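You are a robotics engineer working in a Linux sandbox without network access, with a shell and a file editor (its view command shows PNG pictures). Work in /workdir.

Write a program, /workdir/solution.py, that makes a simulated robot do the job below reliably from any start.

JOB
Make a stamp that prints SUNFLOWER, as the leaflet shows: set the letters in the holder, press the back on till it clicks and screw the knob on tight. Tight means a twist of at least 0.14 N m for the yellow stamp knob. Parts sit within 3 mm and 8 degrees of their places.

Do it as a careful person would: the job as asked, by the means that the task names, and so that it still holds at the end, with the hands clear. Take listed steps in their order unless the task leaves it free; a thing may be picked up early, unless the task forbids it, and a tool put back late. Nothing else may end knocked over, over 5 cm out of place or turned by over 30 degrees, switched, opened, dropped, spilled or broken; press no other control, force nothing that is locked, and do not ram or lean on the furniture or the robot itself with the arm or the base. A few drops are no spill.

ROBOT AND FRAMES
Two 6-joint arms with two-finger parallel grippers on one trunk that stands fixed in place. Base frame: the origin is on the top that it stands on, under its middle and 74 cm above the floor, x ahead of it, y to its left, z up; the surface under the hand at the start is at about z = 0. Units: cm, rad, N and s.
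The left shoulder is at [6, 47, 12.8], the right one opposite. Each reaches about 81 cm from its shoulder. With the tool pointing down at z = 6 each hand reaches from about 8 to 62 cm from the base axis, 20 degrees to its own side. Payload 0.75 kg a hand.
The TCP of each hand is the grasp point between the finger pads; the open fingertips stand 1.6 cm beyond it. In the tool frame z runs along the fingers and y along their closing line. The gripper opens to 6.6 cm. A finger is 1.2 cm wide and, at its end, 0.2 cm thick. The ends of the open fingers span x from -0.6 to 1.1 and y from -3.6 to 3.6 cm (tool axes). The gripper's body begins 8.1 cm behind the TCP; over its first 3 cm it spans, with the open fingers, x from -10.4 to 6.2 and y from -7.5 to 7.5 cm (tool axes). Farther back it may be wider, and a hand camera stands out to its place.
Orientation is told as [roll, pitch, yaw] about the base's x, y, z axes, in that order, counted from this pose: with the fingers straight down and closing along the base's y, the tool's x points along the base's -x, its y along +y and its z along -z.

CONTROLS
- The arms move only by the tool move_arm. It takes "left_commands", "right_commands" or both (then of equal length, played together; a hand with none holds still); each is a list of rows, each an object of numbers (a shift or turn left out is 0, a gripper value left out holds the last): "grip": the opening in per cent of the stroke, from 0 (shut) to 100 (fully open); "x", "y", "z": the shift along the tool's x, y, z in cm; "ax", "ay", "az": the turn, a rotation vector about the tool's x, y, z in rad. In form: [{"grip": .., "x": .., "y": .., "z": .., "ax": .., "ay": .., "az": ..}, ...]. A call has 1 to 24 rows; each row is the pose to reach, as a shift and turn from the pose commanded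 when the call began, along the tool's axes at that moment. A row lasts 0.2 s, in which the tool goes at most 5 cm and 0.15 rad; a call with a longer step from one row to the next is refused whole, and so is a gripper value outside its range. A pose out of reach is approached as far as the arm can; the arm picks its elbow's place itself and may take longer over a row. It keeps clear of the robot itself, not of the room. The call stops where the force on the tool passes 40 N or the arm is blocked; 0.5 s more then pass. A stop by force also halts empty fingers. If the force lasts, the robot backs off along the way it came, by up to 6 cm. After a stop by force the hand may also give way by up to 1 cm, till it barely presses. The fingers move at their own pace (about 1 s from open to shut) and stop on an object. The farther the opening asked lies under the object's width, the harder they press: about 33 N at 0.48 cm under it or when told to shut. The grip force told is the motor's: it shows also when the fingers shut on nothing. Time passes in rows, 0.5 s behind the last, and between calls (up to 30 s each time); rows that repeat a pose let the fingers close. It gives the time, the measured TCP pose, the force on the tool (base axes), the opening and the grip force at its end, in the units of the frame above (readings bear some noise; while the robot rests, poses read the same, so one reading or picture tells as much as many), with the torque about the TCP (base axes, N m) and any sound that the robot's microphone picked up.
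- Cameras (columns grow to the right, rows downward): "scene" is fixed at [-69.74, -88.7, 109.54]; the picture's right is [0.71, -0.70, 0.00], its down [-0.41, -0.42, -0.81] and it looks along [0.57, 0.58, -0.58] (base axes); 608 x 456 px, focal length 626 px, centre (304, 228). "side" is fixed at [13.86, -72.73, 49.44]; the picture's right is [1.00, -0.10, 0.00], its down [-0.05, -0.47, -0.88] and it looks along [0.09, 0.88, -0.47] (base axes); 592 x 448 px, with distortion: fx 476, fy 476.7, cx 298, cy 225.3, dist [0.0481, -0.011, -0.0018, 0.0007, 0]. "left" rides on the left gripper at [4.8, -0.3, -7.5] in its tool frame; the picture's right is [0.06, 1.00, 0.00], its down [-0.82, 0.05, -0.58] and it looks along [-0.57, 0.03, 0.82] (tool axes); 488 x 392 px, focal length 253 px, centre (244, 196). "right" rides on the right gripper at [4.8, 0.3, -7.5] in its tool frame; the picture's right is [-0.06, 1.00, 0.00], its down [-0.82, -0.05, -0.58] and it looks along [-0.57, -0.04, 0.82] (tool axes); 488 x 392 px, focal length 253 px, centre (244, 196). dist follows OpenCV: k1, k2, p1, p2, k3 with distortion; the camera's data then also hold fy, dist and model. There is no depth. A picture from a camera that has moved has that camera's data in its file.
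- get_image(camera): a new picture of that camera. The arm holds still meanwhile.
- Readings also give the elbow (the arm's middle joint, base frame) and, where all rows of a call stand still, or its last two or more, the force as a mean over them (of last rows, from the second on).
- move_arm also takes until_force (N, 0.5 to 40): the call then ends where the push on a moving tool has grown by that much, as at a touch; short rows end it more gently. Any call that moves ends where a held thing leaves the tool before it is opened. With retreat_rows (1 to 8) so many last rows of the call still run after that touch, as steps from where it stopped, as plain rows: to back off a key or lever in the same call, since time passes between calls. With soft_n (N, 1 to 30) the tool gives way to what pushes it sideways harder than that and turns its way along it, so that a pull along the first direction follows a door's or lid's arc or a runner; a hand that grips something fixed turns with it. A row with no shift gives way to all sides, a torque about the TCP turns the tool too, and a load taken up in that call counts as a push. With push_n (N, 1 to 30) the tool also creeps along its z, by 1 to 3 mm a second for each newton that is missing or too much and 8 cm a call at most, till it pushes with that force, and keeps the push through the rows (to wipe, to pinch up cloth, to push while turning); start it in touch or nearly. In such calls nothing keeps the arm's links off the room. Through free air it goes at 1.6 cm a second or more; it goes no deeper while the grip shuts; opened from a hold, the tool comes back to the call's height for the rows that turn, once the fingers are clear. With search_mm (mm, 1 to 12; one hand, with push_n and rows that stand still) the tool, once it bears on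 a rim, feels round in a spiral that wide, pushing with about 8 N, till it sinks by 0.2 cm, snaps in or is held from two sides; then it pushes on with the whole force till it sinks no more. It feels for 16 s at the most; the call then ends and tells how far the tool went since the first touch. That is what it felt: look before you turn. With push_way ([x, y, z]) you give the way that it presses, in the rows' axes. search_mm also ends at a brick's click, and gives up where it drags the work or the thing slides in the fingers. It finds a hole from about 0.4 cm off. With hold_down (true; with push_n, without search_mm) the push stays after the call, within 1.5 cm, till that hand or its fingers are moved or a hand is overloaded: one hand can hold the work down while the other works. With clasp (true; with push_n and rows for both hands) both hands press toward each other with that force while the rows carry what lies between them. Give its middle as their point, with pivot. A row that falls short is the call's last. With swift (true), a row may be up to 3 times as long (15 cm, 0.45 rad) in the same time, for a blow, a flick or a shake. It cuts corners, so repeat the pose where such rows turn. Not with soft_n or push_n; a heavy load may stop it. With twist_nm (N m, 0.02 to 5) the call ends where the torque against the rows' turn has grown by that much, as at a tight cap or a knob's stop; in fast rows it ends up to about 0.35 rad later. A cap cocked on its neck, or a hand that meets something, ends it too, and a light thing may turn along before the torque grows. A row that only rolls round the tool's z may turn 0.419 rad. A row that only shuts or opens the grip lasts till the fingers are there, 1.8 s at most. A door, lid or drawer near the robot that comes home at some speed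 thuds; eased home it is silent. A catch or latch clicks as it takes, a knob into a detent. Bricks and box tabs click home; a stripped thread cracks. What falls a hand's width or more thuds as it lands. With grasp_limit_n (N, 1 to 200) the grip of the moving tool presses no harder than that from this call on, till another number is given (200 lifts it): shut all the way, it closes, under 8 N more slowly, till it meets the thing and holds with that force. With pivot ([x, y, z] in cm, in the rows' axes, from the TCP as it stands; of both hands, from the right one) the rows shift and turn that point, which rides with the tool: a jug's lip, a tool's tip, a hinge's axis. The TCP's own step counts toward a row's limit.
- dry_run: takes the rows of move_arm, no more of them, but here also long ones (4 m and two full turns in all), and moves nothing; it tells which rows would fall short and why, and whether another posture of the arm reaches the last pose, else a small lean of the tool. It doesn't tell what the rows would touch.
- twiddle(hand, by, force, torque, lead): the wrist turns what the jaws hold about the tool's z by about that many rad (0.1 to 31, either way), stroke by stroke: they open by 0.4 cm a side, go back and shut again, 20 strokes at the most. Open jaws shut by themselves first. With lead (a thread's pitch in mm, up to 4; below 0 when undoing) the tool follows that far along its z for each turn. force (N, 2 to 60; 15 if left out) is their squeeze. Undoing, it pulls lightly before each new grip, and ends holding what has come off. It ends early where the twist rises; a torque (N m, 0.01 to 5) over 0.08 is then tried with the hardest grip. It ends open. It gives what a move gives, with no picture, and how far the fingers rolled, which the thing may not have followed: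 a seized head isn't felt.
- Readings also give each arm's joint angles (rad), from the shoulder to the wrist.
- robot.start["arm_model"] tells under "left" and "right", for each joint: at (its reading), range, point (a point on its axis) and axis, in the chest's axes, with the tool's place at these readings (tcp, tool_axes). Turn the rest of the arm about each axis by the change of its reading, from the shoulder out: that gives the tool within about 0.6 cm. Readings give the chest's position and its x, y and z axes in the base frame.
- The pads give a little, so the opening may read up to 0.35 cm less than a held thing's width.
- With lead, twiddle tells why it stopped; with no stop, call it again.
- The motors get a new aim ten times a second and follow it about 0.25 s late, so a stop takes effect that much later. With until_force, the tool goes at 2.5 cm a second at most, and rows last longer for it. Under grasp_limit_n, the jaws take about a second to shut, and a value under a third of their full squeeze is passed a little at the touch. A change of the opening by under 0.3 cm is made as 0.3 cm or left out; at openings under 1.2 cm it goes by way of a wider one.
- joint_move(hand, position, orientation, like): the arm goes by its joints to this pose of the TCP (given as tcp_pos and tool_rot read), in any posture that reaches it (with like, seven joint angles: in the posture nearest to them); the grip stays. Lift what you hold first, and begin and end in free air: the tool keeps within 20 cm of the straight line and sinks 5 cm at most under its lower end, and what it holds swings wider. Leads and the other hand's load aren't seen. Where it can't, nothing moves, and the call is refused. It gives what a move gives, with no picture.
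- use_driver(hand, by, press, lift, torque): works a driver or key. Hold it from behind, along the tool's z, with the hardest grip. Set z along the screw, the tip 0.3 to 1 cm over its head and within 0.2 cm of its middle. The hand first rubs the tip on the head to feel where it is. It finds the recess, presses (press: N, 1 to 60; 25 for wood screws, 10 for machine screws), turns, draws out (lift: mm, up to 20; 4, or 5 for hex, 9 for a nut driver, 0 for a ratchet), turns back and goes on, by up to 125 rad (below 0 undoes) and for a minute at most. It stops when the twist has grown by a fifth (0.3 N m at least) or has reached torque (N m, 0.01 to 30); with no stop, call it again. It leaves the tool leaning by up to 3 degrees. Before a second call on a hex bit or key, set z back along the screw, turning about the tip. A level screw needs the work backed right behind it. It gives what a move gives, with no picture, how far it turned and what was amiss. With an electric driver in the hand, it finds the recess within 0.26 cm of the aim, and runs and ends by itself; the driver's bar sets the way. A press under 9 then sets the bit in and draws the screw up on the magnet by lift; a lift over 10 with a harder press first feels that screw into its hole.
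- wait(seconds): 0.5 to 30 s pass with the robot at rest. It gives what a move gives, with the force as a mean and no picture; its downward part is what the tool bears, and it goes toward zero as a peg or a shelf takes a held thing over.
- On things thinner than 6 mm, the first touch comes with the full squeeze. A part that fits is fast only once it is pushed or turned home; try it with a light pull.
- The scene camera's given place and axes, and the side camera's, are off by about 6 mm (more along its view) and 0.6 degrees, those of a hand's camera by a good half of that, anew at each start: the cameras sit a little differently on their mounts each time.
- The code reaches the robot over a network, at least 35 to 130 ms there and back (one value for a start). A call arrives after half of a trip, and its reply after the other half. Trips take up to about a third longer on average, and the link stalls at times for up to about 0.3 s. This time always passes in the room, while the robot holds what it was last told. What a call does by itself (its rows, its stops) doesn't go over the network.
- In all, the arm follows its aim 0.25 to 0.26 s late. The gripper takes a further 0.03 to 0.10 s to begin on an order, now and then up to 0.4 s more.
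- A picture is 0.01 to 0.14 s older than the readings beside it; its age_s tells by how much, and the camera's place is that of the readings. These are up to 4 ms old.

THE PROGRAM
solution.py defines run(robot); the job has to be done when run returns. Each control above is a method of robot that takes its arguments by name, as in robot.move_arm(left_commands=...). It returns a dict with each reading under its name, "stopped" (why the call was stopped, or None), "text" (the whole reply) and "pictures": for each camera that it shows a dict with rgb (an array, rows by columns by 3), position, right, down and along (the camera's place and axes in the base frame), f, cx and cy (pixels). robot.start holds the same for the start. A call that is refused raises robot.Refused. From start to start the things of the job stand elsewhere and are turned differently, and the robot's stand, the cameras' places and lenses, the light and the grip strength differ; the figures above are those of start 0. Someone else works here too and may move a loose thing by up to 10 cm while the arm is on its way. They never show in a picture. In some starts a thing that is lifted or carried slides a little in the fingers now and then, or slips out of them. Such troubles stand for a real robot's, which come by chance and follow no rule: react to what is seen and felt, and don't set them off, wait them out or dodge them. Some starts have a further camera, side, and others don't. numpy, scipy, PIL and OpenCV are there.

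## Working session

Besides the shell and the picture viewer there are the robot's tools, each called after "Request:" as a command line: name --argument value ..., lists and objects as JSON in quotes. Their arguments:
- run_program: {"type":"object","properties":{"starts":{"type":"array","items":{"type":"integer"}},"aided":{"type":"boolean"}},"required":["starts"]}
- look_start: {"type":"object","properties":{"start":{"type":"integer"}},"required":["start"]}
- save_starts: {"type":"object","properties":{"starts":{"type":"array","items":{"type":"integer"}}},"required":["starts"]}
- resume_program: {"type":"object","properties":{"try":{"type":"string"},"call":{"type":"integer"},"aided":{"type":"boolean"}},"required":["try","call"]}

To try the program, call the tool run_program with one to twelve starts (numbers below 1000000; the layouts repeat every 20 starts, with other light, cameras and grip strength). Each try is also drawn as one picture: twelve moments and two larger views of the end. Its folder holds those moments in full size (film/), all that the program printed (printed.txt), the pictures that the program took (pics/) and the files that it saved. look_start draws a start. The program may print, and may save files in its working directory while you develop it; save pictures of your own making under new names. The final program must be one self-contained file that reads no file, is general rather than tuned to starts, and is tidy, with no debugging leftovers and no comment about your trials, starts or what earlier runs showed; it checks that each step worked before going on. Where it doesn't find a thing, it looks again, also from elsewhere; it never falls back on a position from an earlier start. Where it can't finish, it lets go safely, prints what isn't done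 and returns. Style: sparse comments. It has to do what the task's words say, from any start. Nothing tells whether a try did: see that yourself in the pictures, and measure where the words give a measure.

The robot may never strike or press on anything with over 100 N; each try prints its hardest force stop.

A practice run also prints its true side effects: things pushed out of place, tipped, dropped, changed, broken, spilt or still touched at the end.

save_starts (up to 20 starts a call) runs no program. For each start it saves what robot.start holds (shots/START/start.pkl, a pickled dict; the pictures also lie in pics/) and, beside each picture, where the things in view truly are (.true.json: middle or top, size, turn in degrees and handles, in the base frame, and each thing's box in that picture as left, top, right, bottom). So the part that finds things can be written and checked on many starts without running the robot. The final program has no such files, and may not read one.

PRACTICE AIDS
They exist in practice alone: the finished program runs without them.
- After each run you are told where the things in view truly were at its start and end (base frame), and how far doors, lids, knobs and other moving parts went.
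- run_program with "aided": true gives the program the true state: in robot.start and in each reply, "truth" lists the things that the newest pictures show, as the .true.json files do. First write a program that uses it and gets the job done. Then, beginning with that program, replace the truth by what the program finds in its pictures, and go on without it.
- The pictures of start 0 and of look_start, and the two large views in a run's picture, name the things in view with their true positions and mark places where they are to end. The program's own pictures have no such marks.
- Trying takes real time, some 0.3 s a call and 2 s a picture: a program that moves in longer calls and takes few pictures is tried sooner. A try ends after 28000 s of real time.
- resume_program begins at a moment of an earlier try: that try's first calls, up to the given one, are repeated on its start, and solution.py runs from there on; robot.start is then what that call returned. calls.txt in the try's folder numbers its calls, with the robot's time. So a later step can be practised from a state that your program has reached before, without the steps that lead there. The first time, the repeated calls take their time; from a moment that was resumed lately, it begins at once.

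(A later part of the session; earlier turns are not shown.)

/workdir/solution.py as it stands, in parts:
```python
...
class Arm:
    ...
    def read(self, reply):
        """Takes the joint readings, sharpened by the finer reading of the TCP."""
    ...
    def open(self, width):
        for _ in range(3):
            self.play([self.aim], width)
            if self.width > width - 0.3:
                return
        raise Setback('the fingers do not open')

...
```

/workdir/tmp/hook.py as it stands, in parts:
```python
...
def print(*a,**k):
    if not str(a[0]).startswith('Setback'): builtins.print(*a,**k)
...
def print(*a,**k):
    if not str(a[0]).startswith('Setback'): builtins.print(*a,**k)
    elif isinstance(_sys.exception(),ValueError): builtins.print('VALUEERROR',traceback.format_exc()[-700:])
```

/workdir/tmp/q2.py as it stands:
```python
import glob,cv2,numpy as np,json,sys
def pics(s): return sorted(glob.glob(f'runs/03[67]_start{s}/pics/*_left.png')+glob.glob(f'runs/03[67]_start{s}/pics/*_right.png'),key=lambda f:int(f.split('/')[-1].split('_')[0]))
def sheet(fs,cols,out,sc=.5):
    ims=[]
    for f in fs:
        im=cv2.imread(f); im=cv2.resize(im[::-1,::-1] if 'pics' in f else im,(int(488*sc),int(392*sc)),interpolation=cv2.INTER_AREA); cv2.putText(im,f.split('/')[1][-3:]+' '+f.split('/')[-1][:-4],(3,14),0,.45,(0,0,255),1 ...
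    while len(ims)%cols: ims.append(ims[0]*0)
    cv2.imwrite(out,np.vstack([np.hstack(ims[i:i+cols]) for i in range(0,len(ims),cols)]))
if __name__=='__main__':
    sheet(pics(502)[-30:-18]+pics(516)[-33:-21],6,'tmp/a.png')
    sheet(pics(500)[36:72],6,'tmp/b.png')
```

View /workdir/tmp/a.png

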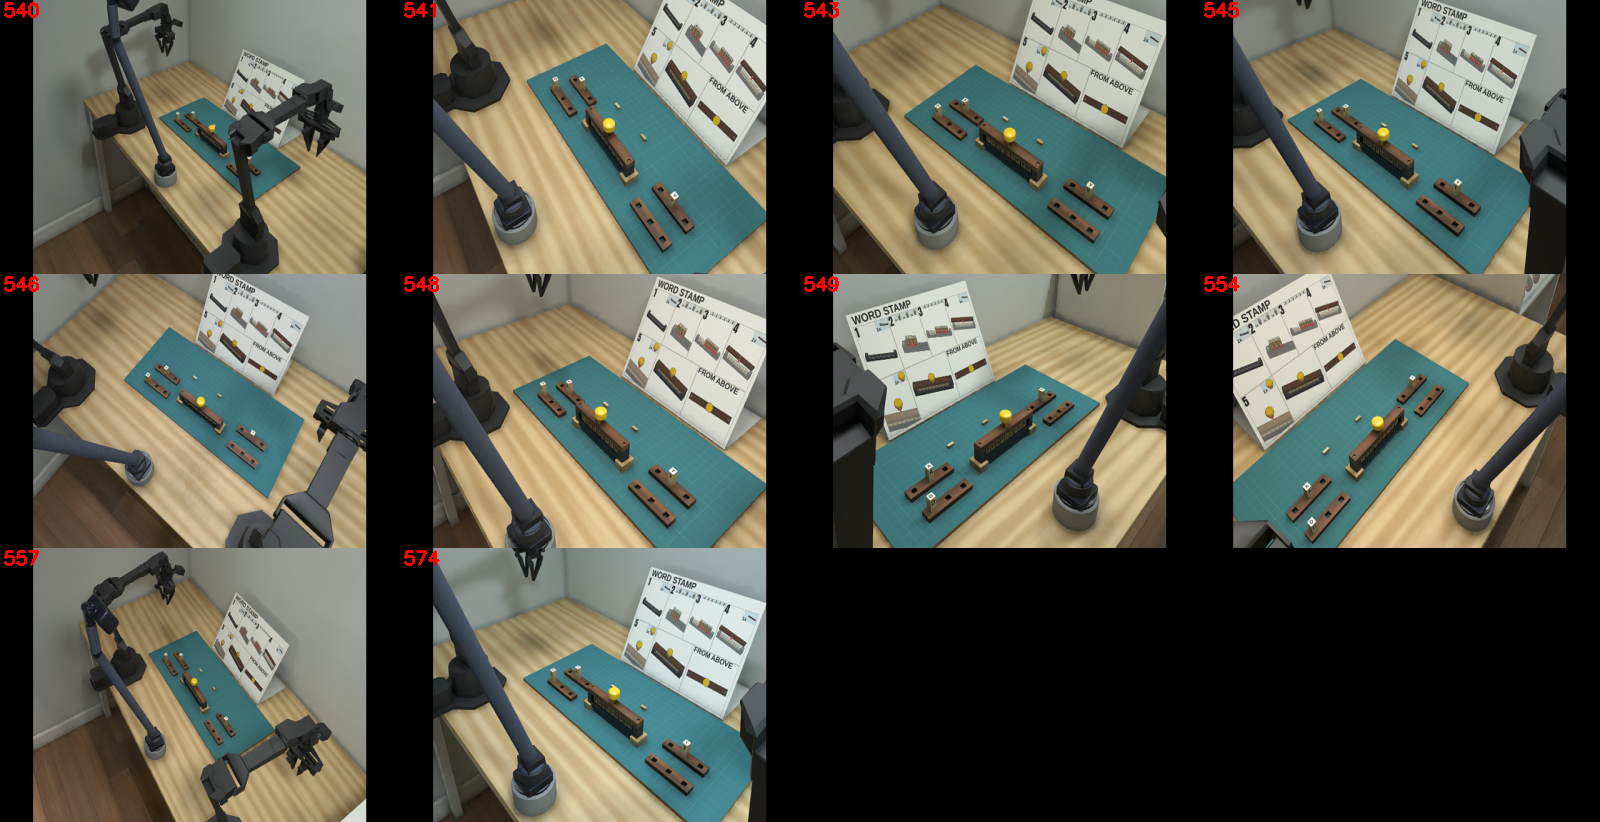

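```bash
cd /workdir; sed -i 's/03\[67\]_start/039_start/g' tmp/q2.py; cat > tmp/q3.py <<'E'
import sys; sys.path.insert(0,'tmp')
from q2 import *
a=pics(541); print(len(a)); sheet(a[-24:],6,'tmp/a.png',.55)
b=pics(545); print(len(b)); sheet(b[-18:],6,'tmp/b.png',.55)
E
python tmp/q3.py; tail -75 runs/039_start545/calls.txt | cut -c1-170
```

```text
98
142
465 957.5 s move_arm
466 958.6 s move_arm
467 960.4 s move_arm
468 960.5 s get_image
469 966.7 s move_arm
470 971.8 s move_arm
471 971.9 s get_image
472 975.3 s move_arm
473 975.4 s get_image
474 977.4 s move_arm
475 978.2 s move_arm
476 979.9 s move_arm
477 985.2 s move_arm
478 986.2 s move_arm
479 989.8 s move_arm
480 989.9 s get_image
481 991.6 s move_arm
482 993.0 s move_arm
483 999.9 s move_arm
484 1000.9 s move_arm
485 1004.4 s move_arm
486 1004.5 s get_image
487 1007.0 s move_arm
488 1013.8 s move_arm
489 1014.9 s move_arm
490 1018.3 s move_arm
491 1018.4 s get_image
492 1020.3 s move_arm
493 1022.0 s move_arm
494 1027.4 s move_arm
495 1028.5 s move_arm
496 1032.1 s move_arm
497 1032.2 s get_image
498 1033.8 s move_arm
499 1035.3 s move_arm
500 1042.5 s move_arm
501 1043.6 s move_arm
502 1047.0 s move_arm
503 1047.1 s get_image
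504 1048.9 s move_arm
505 1049.7 s move_arm
506 1051.2 s move_arm
507 1055.9 s move_arm
508 1056.9 s move_arm
509 1059.7 s move_arm
510 1059.9 s get_image
511 1061.6 s move_arm
512 1062.4 s move_arm
513 1063.3 s move_arm
514 1064.1 s move_arm
515 1065.3 s move_arm
516 1066.2 s move_arm
517 1067.0 s move_arm
518 1067.8 s move_arm
519 1068.7 s move_arm
520 1069.5 s move_arm
521 1070.4 s move_arm
522 1071.2 s move_arm
523 1072.0 s move_arm
524 1072.9 s move_arm
525 1073.7 s move_arm
526 1074.5 s move_arm
527 1075.4 s move_arm
528 1076.2 s move_arm
529 1077.0 s move_arm
530 1077.9 s move_arm
531 1078.7 s move_arm
532 1079.5 s move_arm
533 1080.4 s move_arm
534 1081.2 s move_arm
535 1082.2 s move_arm
536 1083.9 s move_arm
537 1084.0 s get_image
538 1085.6 s joint_move
539 1091.1 s move_arm
```

View /workdir/tmp/a.png

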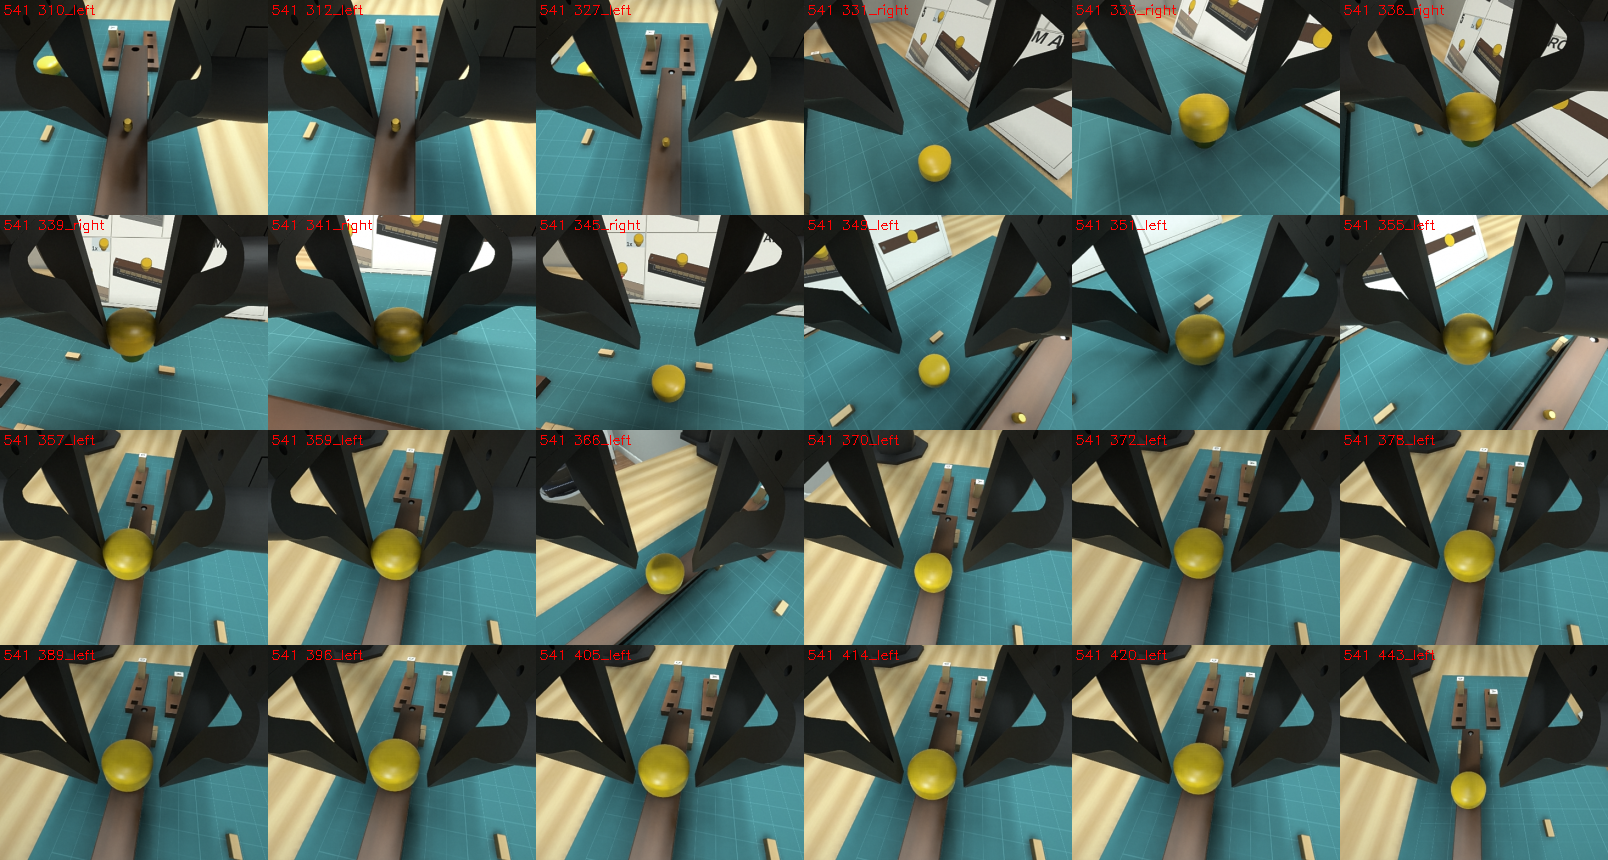

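View /workdir/tmp/b.png

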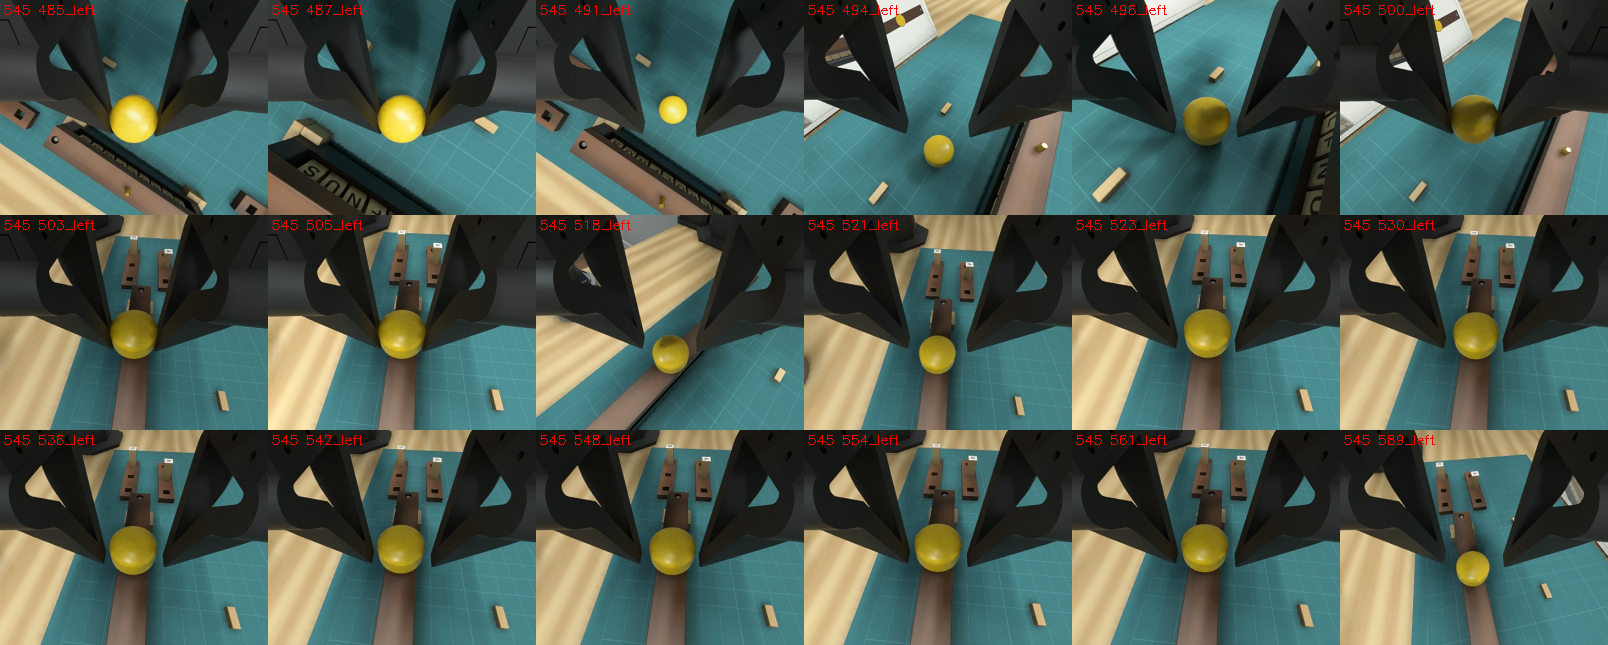

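```bash
cd /workdir; cat > tmp/q3.py <<'E'
import sys; sys.path.insert(0,'tmp')
from q2 import *
a=pics(541); sheet(a[-36:-24],4,'tmp/a.png',.8)
b=pics(545); sheet(b[-48:-18],6,'tmp/b.png',.55)
E
python tmp/q3.py
```

```text
(no output)
```

View /workdir/tmp/a.png

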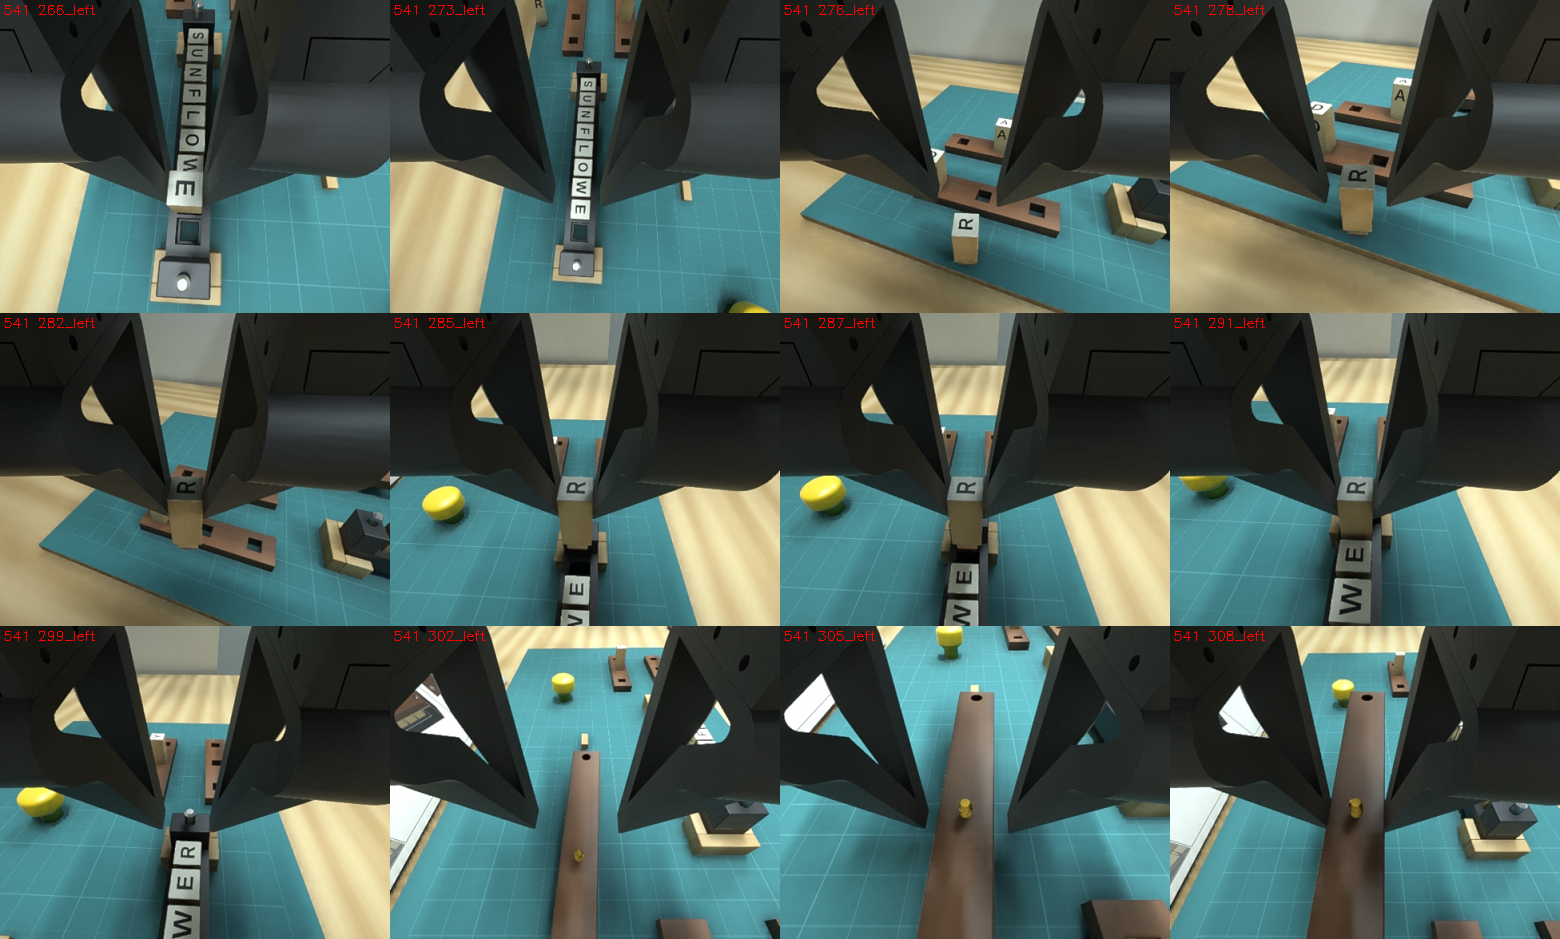

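View /workdir/tmp/b.png

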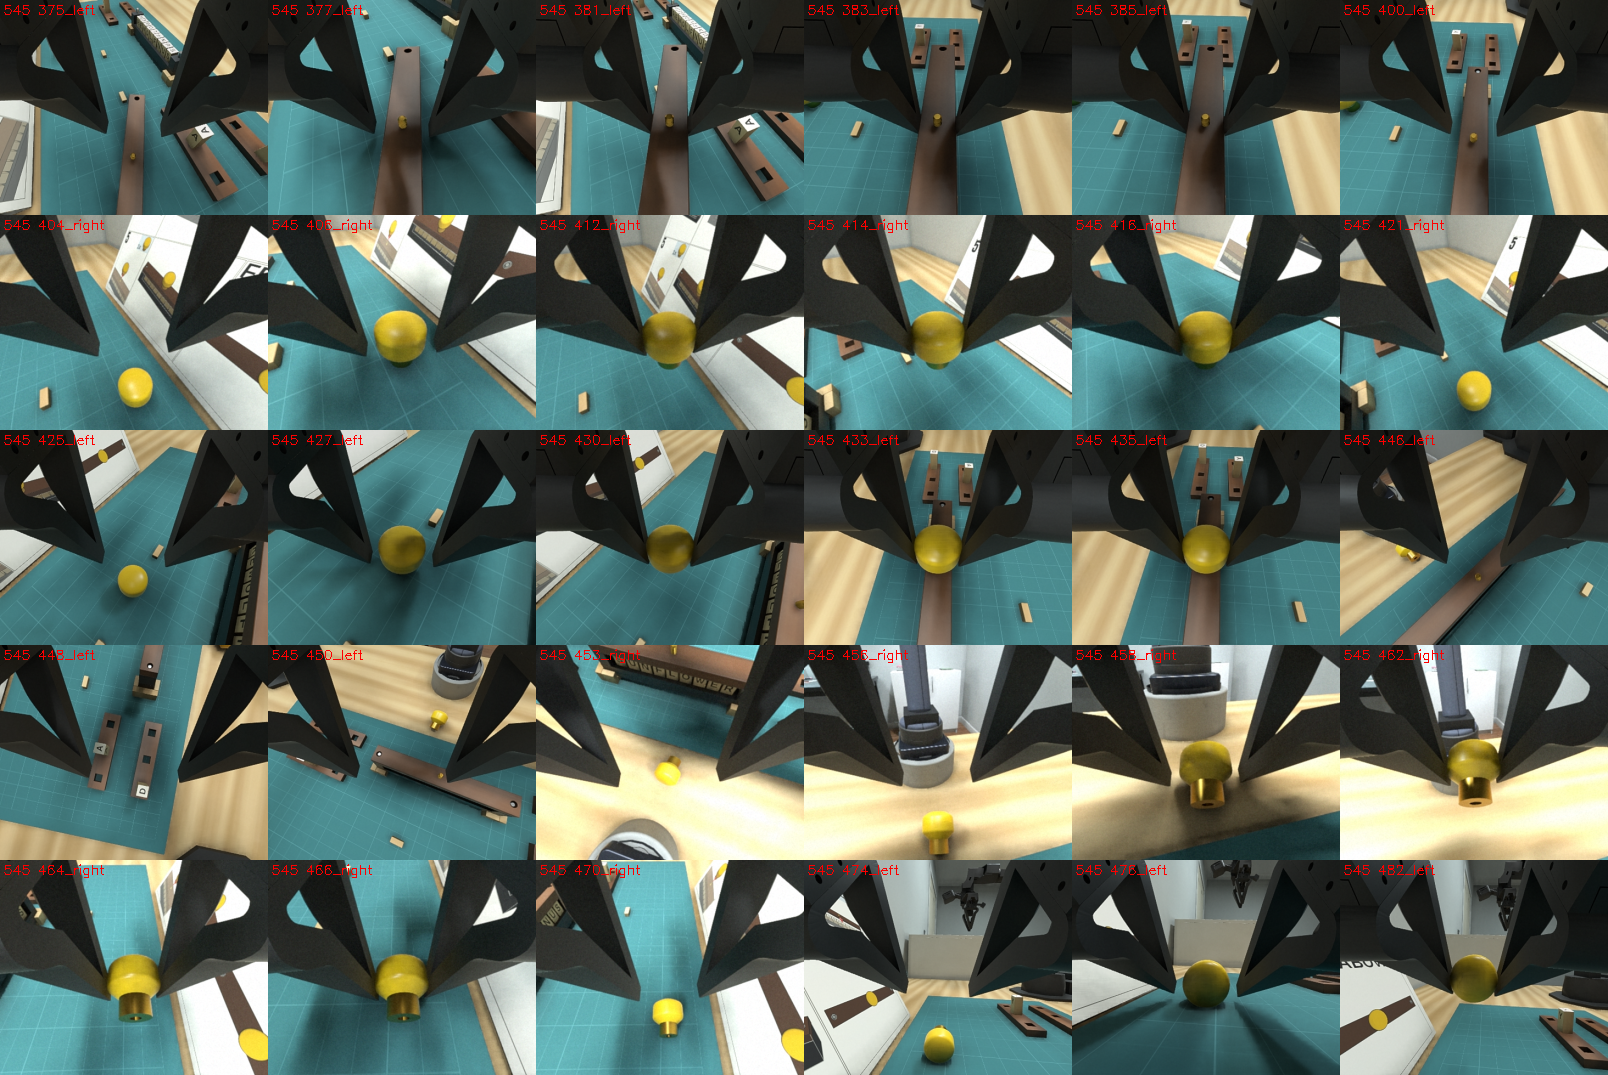

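```bash
cd /workdir; grep -n "not on the stud" solution.py; python - <<'E'
import re
s=open('solution.py').read().split('\n')
i=[k for k,l in enumerate(s) if 'not on the stud' in l]
for k in i[:1]:
    print('\n'.join(s[max(0,k-70):k+75]))
E
grep -n "" runs/039_start545/calls.txt | sed -n 395,420p; ls runs/039_start545/film
```

```text
2062:                raise Setback('it is not on the stud')
                arm.line(raised(target(), 0.3) @ inv(arm.grip), step=0.3)
                return self.release(arm, target(), 0.25)
        raise Setback('it does not go in')

    def press_back(self):
        world = self.world
        arm, place = self.fetch(BACK, None, [flat(0, 0, POST_Z, yaw) for yaw in (0, np.pi)])
        target, arm.clicked = self.target(place), False
        self.hover(arm, target)
        if self.unset_slots():
            raise Setback('a letter has left its slot')
        try:
            for _ in range(3):
                self.lower(arm, target, PIN_Z - POST_Z + 0.35, 0.1)
                if self.feel_in(arm, target, PIN_Z - POST_Z, 0.9):
                    self.press(arm)
                if arm.clicked:
                    return
            raise Setback('it does not click home')
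        finally:
            if arm.clicked:
                world.holder.shape = STAMP
                world.parts = [p for p in world.parts if not p.fitted and p is not arm.load]
                self.release(arm, target())

    def press(self, arm):
        for force in (8, 14, 19, 23, 27, 30, 32):
            if not arm.clicked:
                arm.bear(force)
        arm.bear(10)
        arm.bear(0)

    def knob_height(self, part, most=1.2):
        """How far a knob on the stud still stands above the back; None for anything else."""
        D = inv(self.world.holder.T) @ part.T
        height = D[2, 3] - STUD_FOOT
        on_stud = norm(D[:2, 3]) < 0.45 and D[2, 2] > 0.97 and -0.5 < height < most
        return np.clip(height, 0, 0.75) if on_stud and part.shape is KNOB and part in self.world.parts else None

    def wound_back(self, arm, hold):
        """The knob's place on the back at which the wrist has its whole stroke before it."""
        tool = self.world.holder.T @ pose(STUD_FOOT * EZ) @ inv(hold)
        return flat(0, 0, STUD_FOOT, arm.solve(tool[None])[0][0, 5] + ROLL_END)

    def start_knob(self):
        arm, _ = self.fetch(KNOB, None, [flat(0, 0, STUD_FOOT, yaw) for yaw in TWELFTHS])
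        knob, target = arm.load, self.target(self.wound_back(arm, arm.grip))
        self.hover(arm, target)
        self.lower(arm, target, STUD_TOP - BACK_THICKNESS + 0.35, 0.04)
        for height in np.arange(0.75, 0.1, -0.15):
            arm.line(raised(target(), height) @ inv(arm.grip), hold=1)
            if self.height(arm, target) > height + 0.15:
                break
        try:
            self.stroke(arm)
        finally:
            self.release(arm, raised(target(), 0.55), 0.2)
        return knob

    def screw_knob(self):
        world = self.world
        knob = self.find(KNOB)
        if self.knob_height(knob) is None:
            knob = self.start_knob()
        arm = min(world.arms, key=lambda a: norm(a.tool()[:3, 3] - knob.middle()))
        target = self.target(self.wound_back(arm, KNOB_HOLD))

        def tool():
            height = self.knob_height(knob)
            if height is None:
                raise Setback('it is not on the stud')
            knob.expect(raised(target(), height), 0.15)
            return knob.T @ inv(KNOB_HOLD)

        self.travel(arm, self.above(arm, tool()), KNOB_WIDTH + 1.2)
        world.look(arm)
        arm.line(self.above(arm, tool()), tool(), step=0.8)
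        stiff = False
        for _ in range(14):
            world.look(arm)
            arm.settle(tool(), 0.08, 0.2)
            try:
                if stiff and self.tighten(arm):
                    break
                stiff = self.stroke(arm)
            finally:
                arm.open(KNOB_WIDTH + 1.2)
            arm.settle(raised(arm.tool(), (tool() - arm.tool())[2, 3]), 0.3, 0.3, 2)
            arm.roll(-ROLL_END - arm.q[5])
        else:
            raise Setback('it does not get tight')
        self.rise(arm)
        world.look(arm)
        height = self.knob_height(knob)
        if height is None or height > 0.35:
            raise Setback('it has not come down on the back')
        self.tight = True

    def stroke(self, arm):
        """Turns the knob with a light grip. Returns whether it became stiff."""
        arm.shut(15)
        return bool(arm.roll(ROLL_END - arm.q[5], 0.08, 0.25, twist_nm=0.09))

    def tighten(self, arm):
        arm.shut()
        for _ in range(40):
            arm.roll(0.015 if arm.wrench()[5] > 0.1 else 0.04)
            if arm.wrench()[5] > TIGHT:
                return True
        return False

    # The whole job

    def open_steps(self):
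        """What can be done next, by what is lacking till it is."""
        if self.world.holder.shape is STAMP:
            return {} if self.tight else {'the knob is not tight': self.screw_knob}
        letters = {f'the letter {WORD[slot]} is not set': functools.partial(self.set_letter, slot)
                   for slot in self.unset_slots()}
        return letters or {'the back is not on': self.press_back}

    def make(self):
        failures = Counter()
        while steps := self.open_steps():
            lack = min(steps, key=lambda step: failures[step] // 3)
            if failures[lack] >= 12:
                print('Not done:', ', '.join(steps) + '; the steps after that were left out.')
                return
            try:
                self.recover()
                steps[lack]()
            except (Setback, ValueError) as why:
                print(f'Setback while {lack}: {why}')
                failures[lack] += 1

    def withdraw(self):
        for _ in range(4):
            with contextlib.suppress(Setback, ValueError):
                self.recover()
                for arm in self.world.arms:
                    self.park(arm)
                return
        print('Not done: the hands could not be drawn back.')


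395:395 803.9 s move_arm
396:396 813.1 s move_arm
397:397 814.2 s move_arm
398:398 816.0 s move_arm
399:399 816.1 s get_image
400:400 823.3 s move_arm
401:401 823.4 s get_image
402:402 827.4 s move_arm
403:403 827.5 s get_image
404:404 833.8 s move_arm
405:405 839.1 s move_arm
406:406 839.2 s get_image
407:407 843.3 s joint_move
408:408 848.8 s move_arm
409:409 848.9 s get_image
410:410 855.4 s move_arm
411:411 855.5 s get_image
412:412 857.9 s move_arm
413:413 860.4 s move_arm
414:414 860.5 s get_image
415:415 865.8 s move_arm
416:416 865.9 s get_image
417:417 869.0 s move_arm
418:418 869.2 s get_image
419:419 871.6 s move_arm
420:420 872.6 s move_arm
00_0s.png
01_46s.png
02_85s.png
03_129s.png
04_186s.png
05_242s.png
06_349s.png
07_440s.png
08_617s.png
09_858s.png
10_958s.png
11_1091s.png
```

```bash
cd /workdir; cat > tmp/q3.py <<'E'
import sys; sys.path.insert(0,'tmp')
from q2 import *
a=pics(574); print(len(a)); sheet(a[24:66],7,'tmp/a.png',.47)
E
python tmp/q3.py
```

```text
123
```

View /workdir/tmp/a.png

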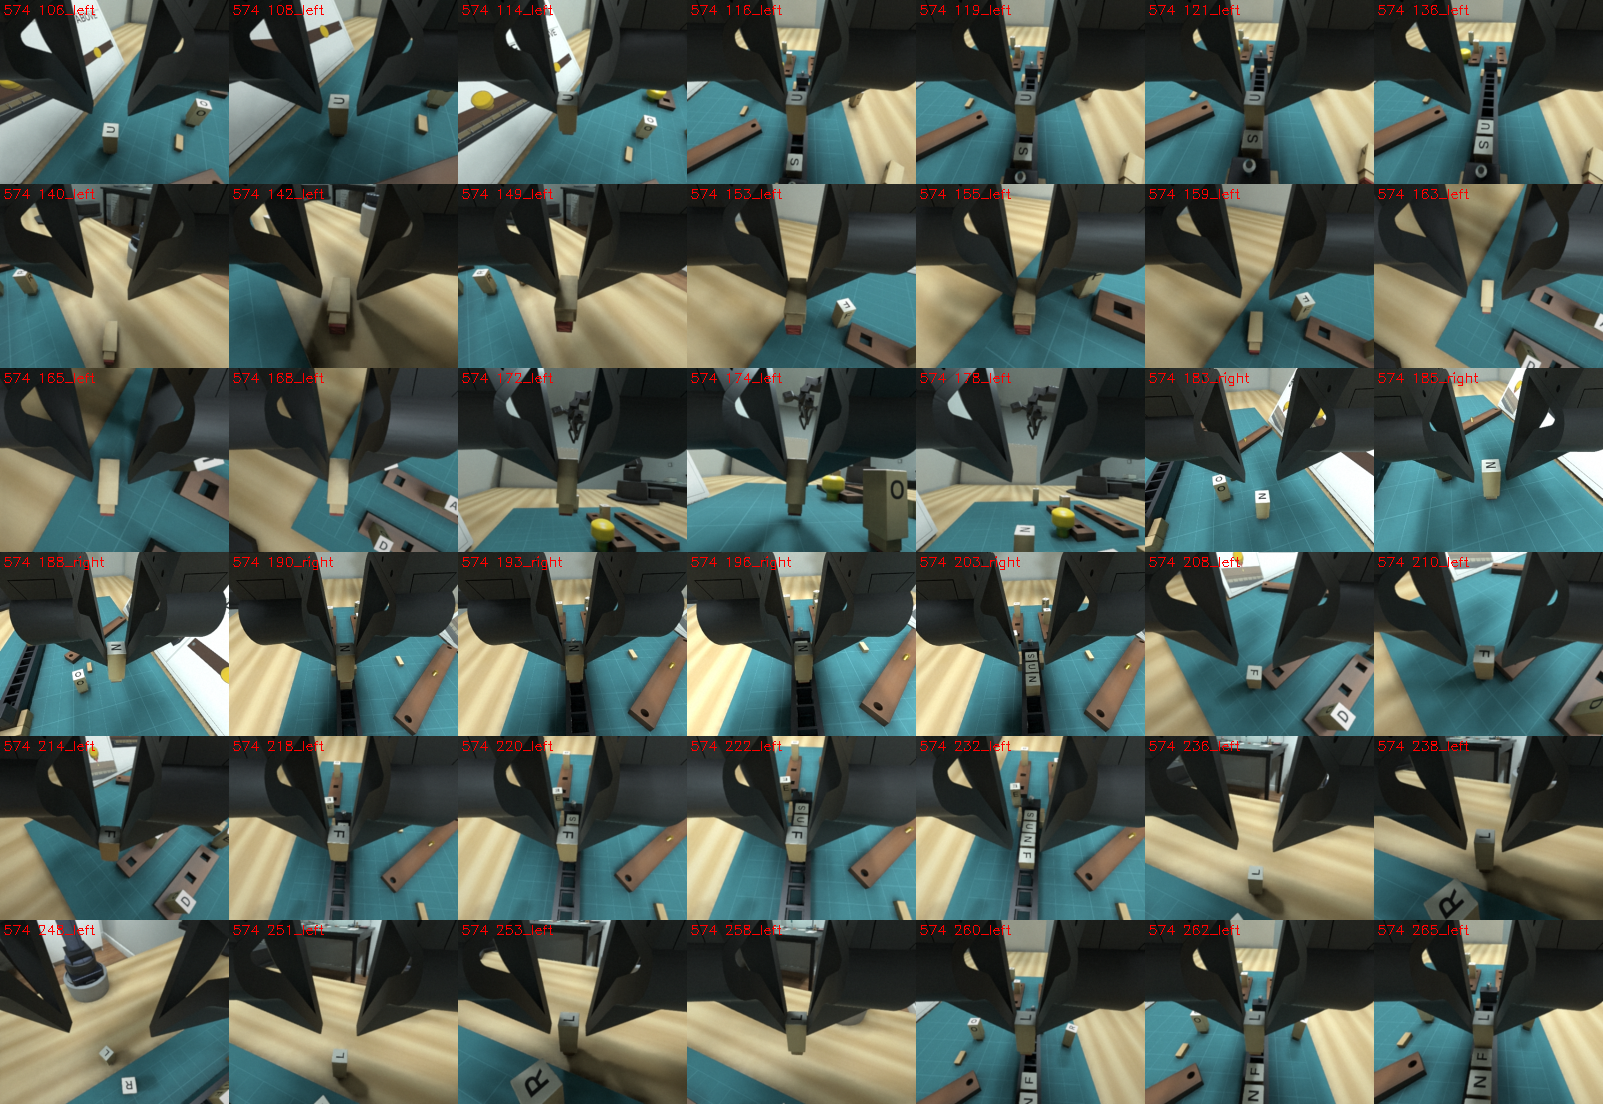

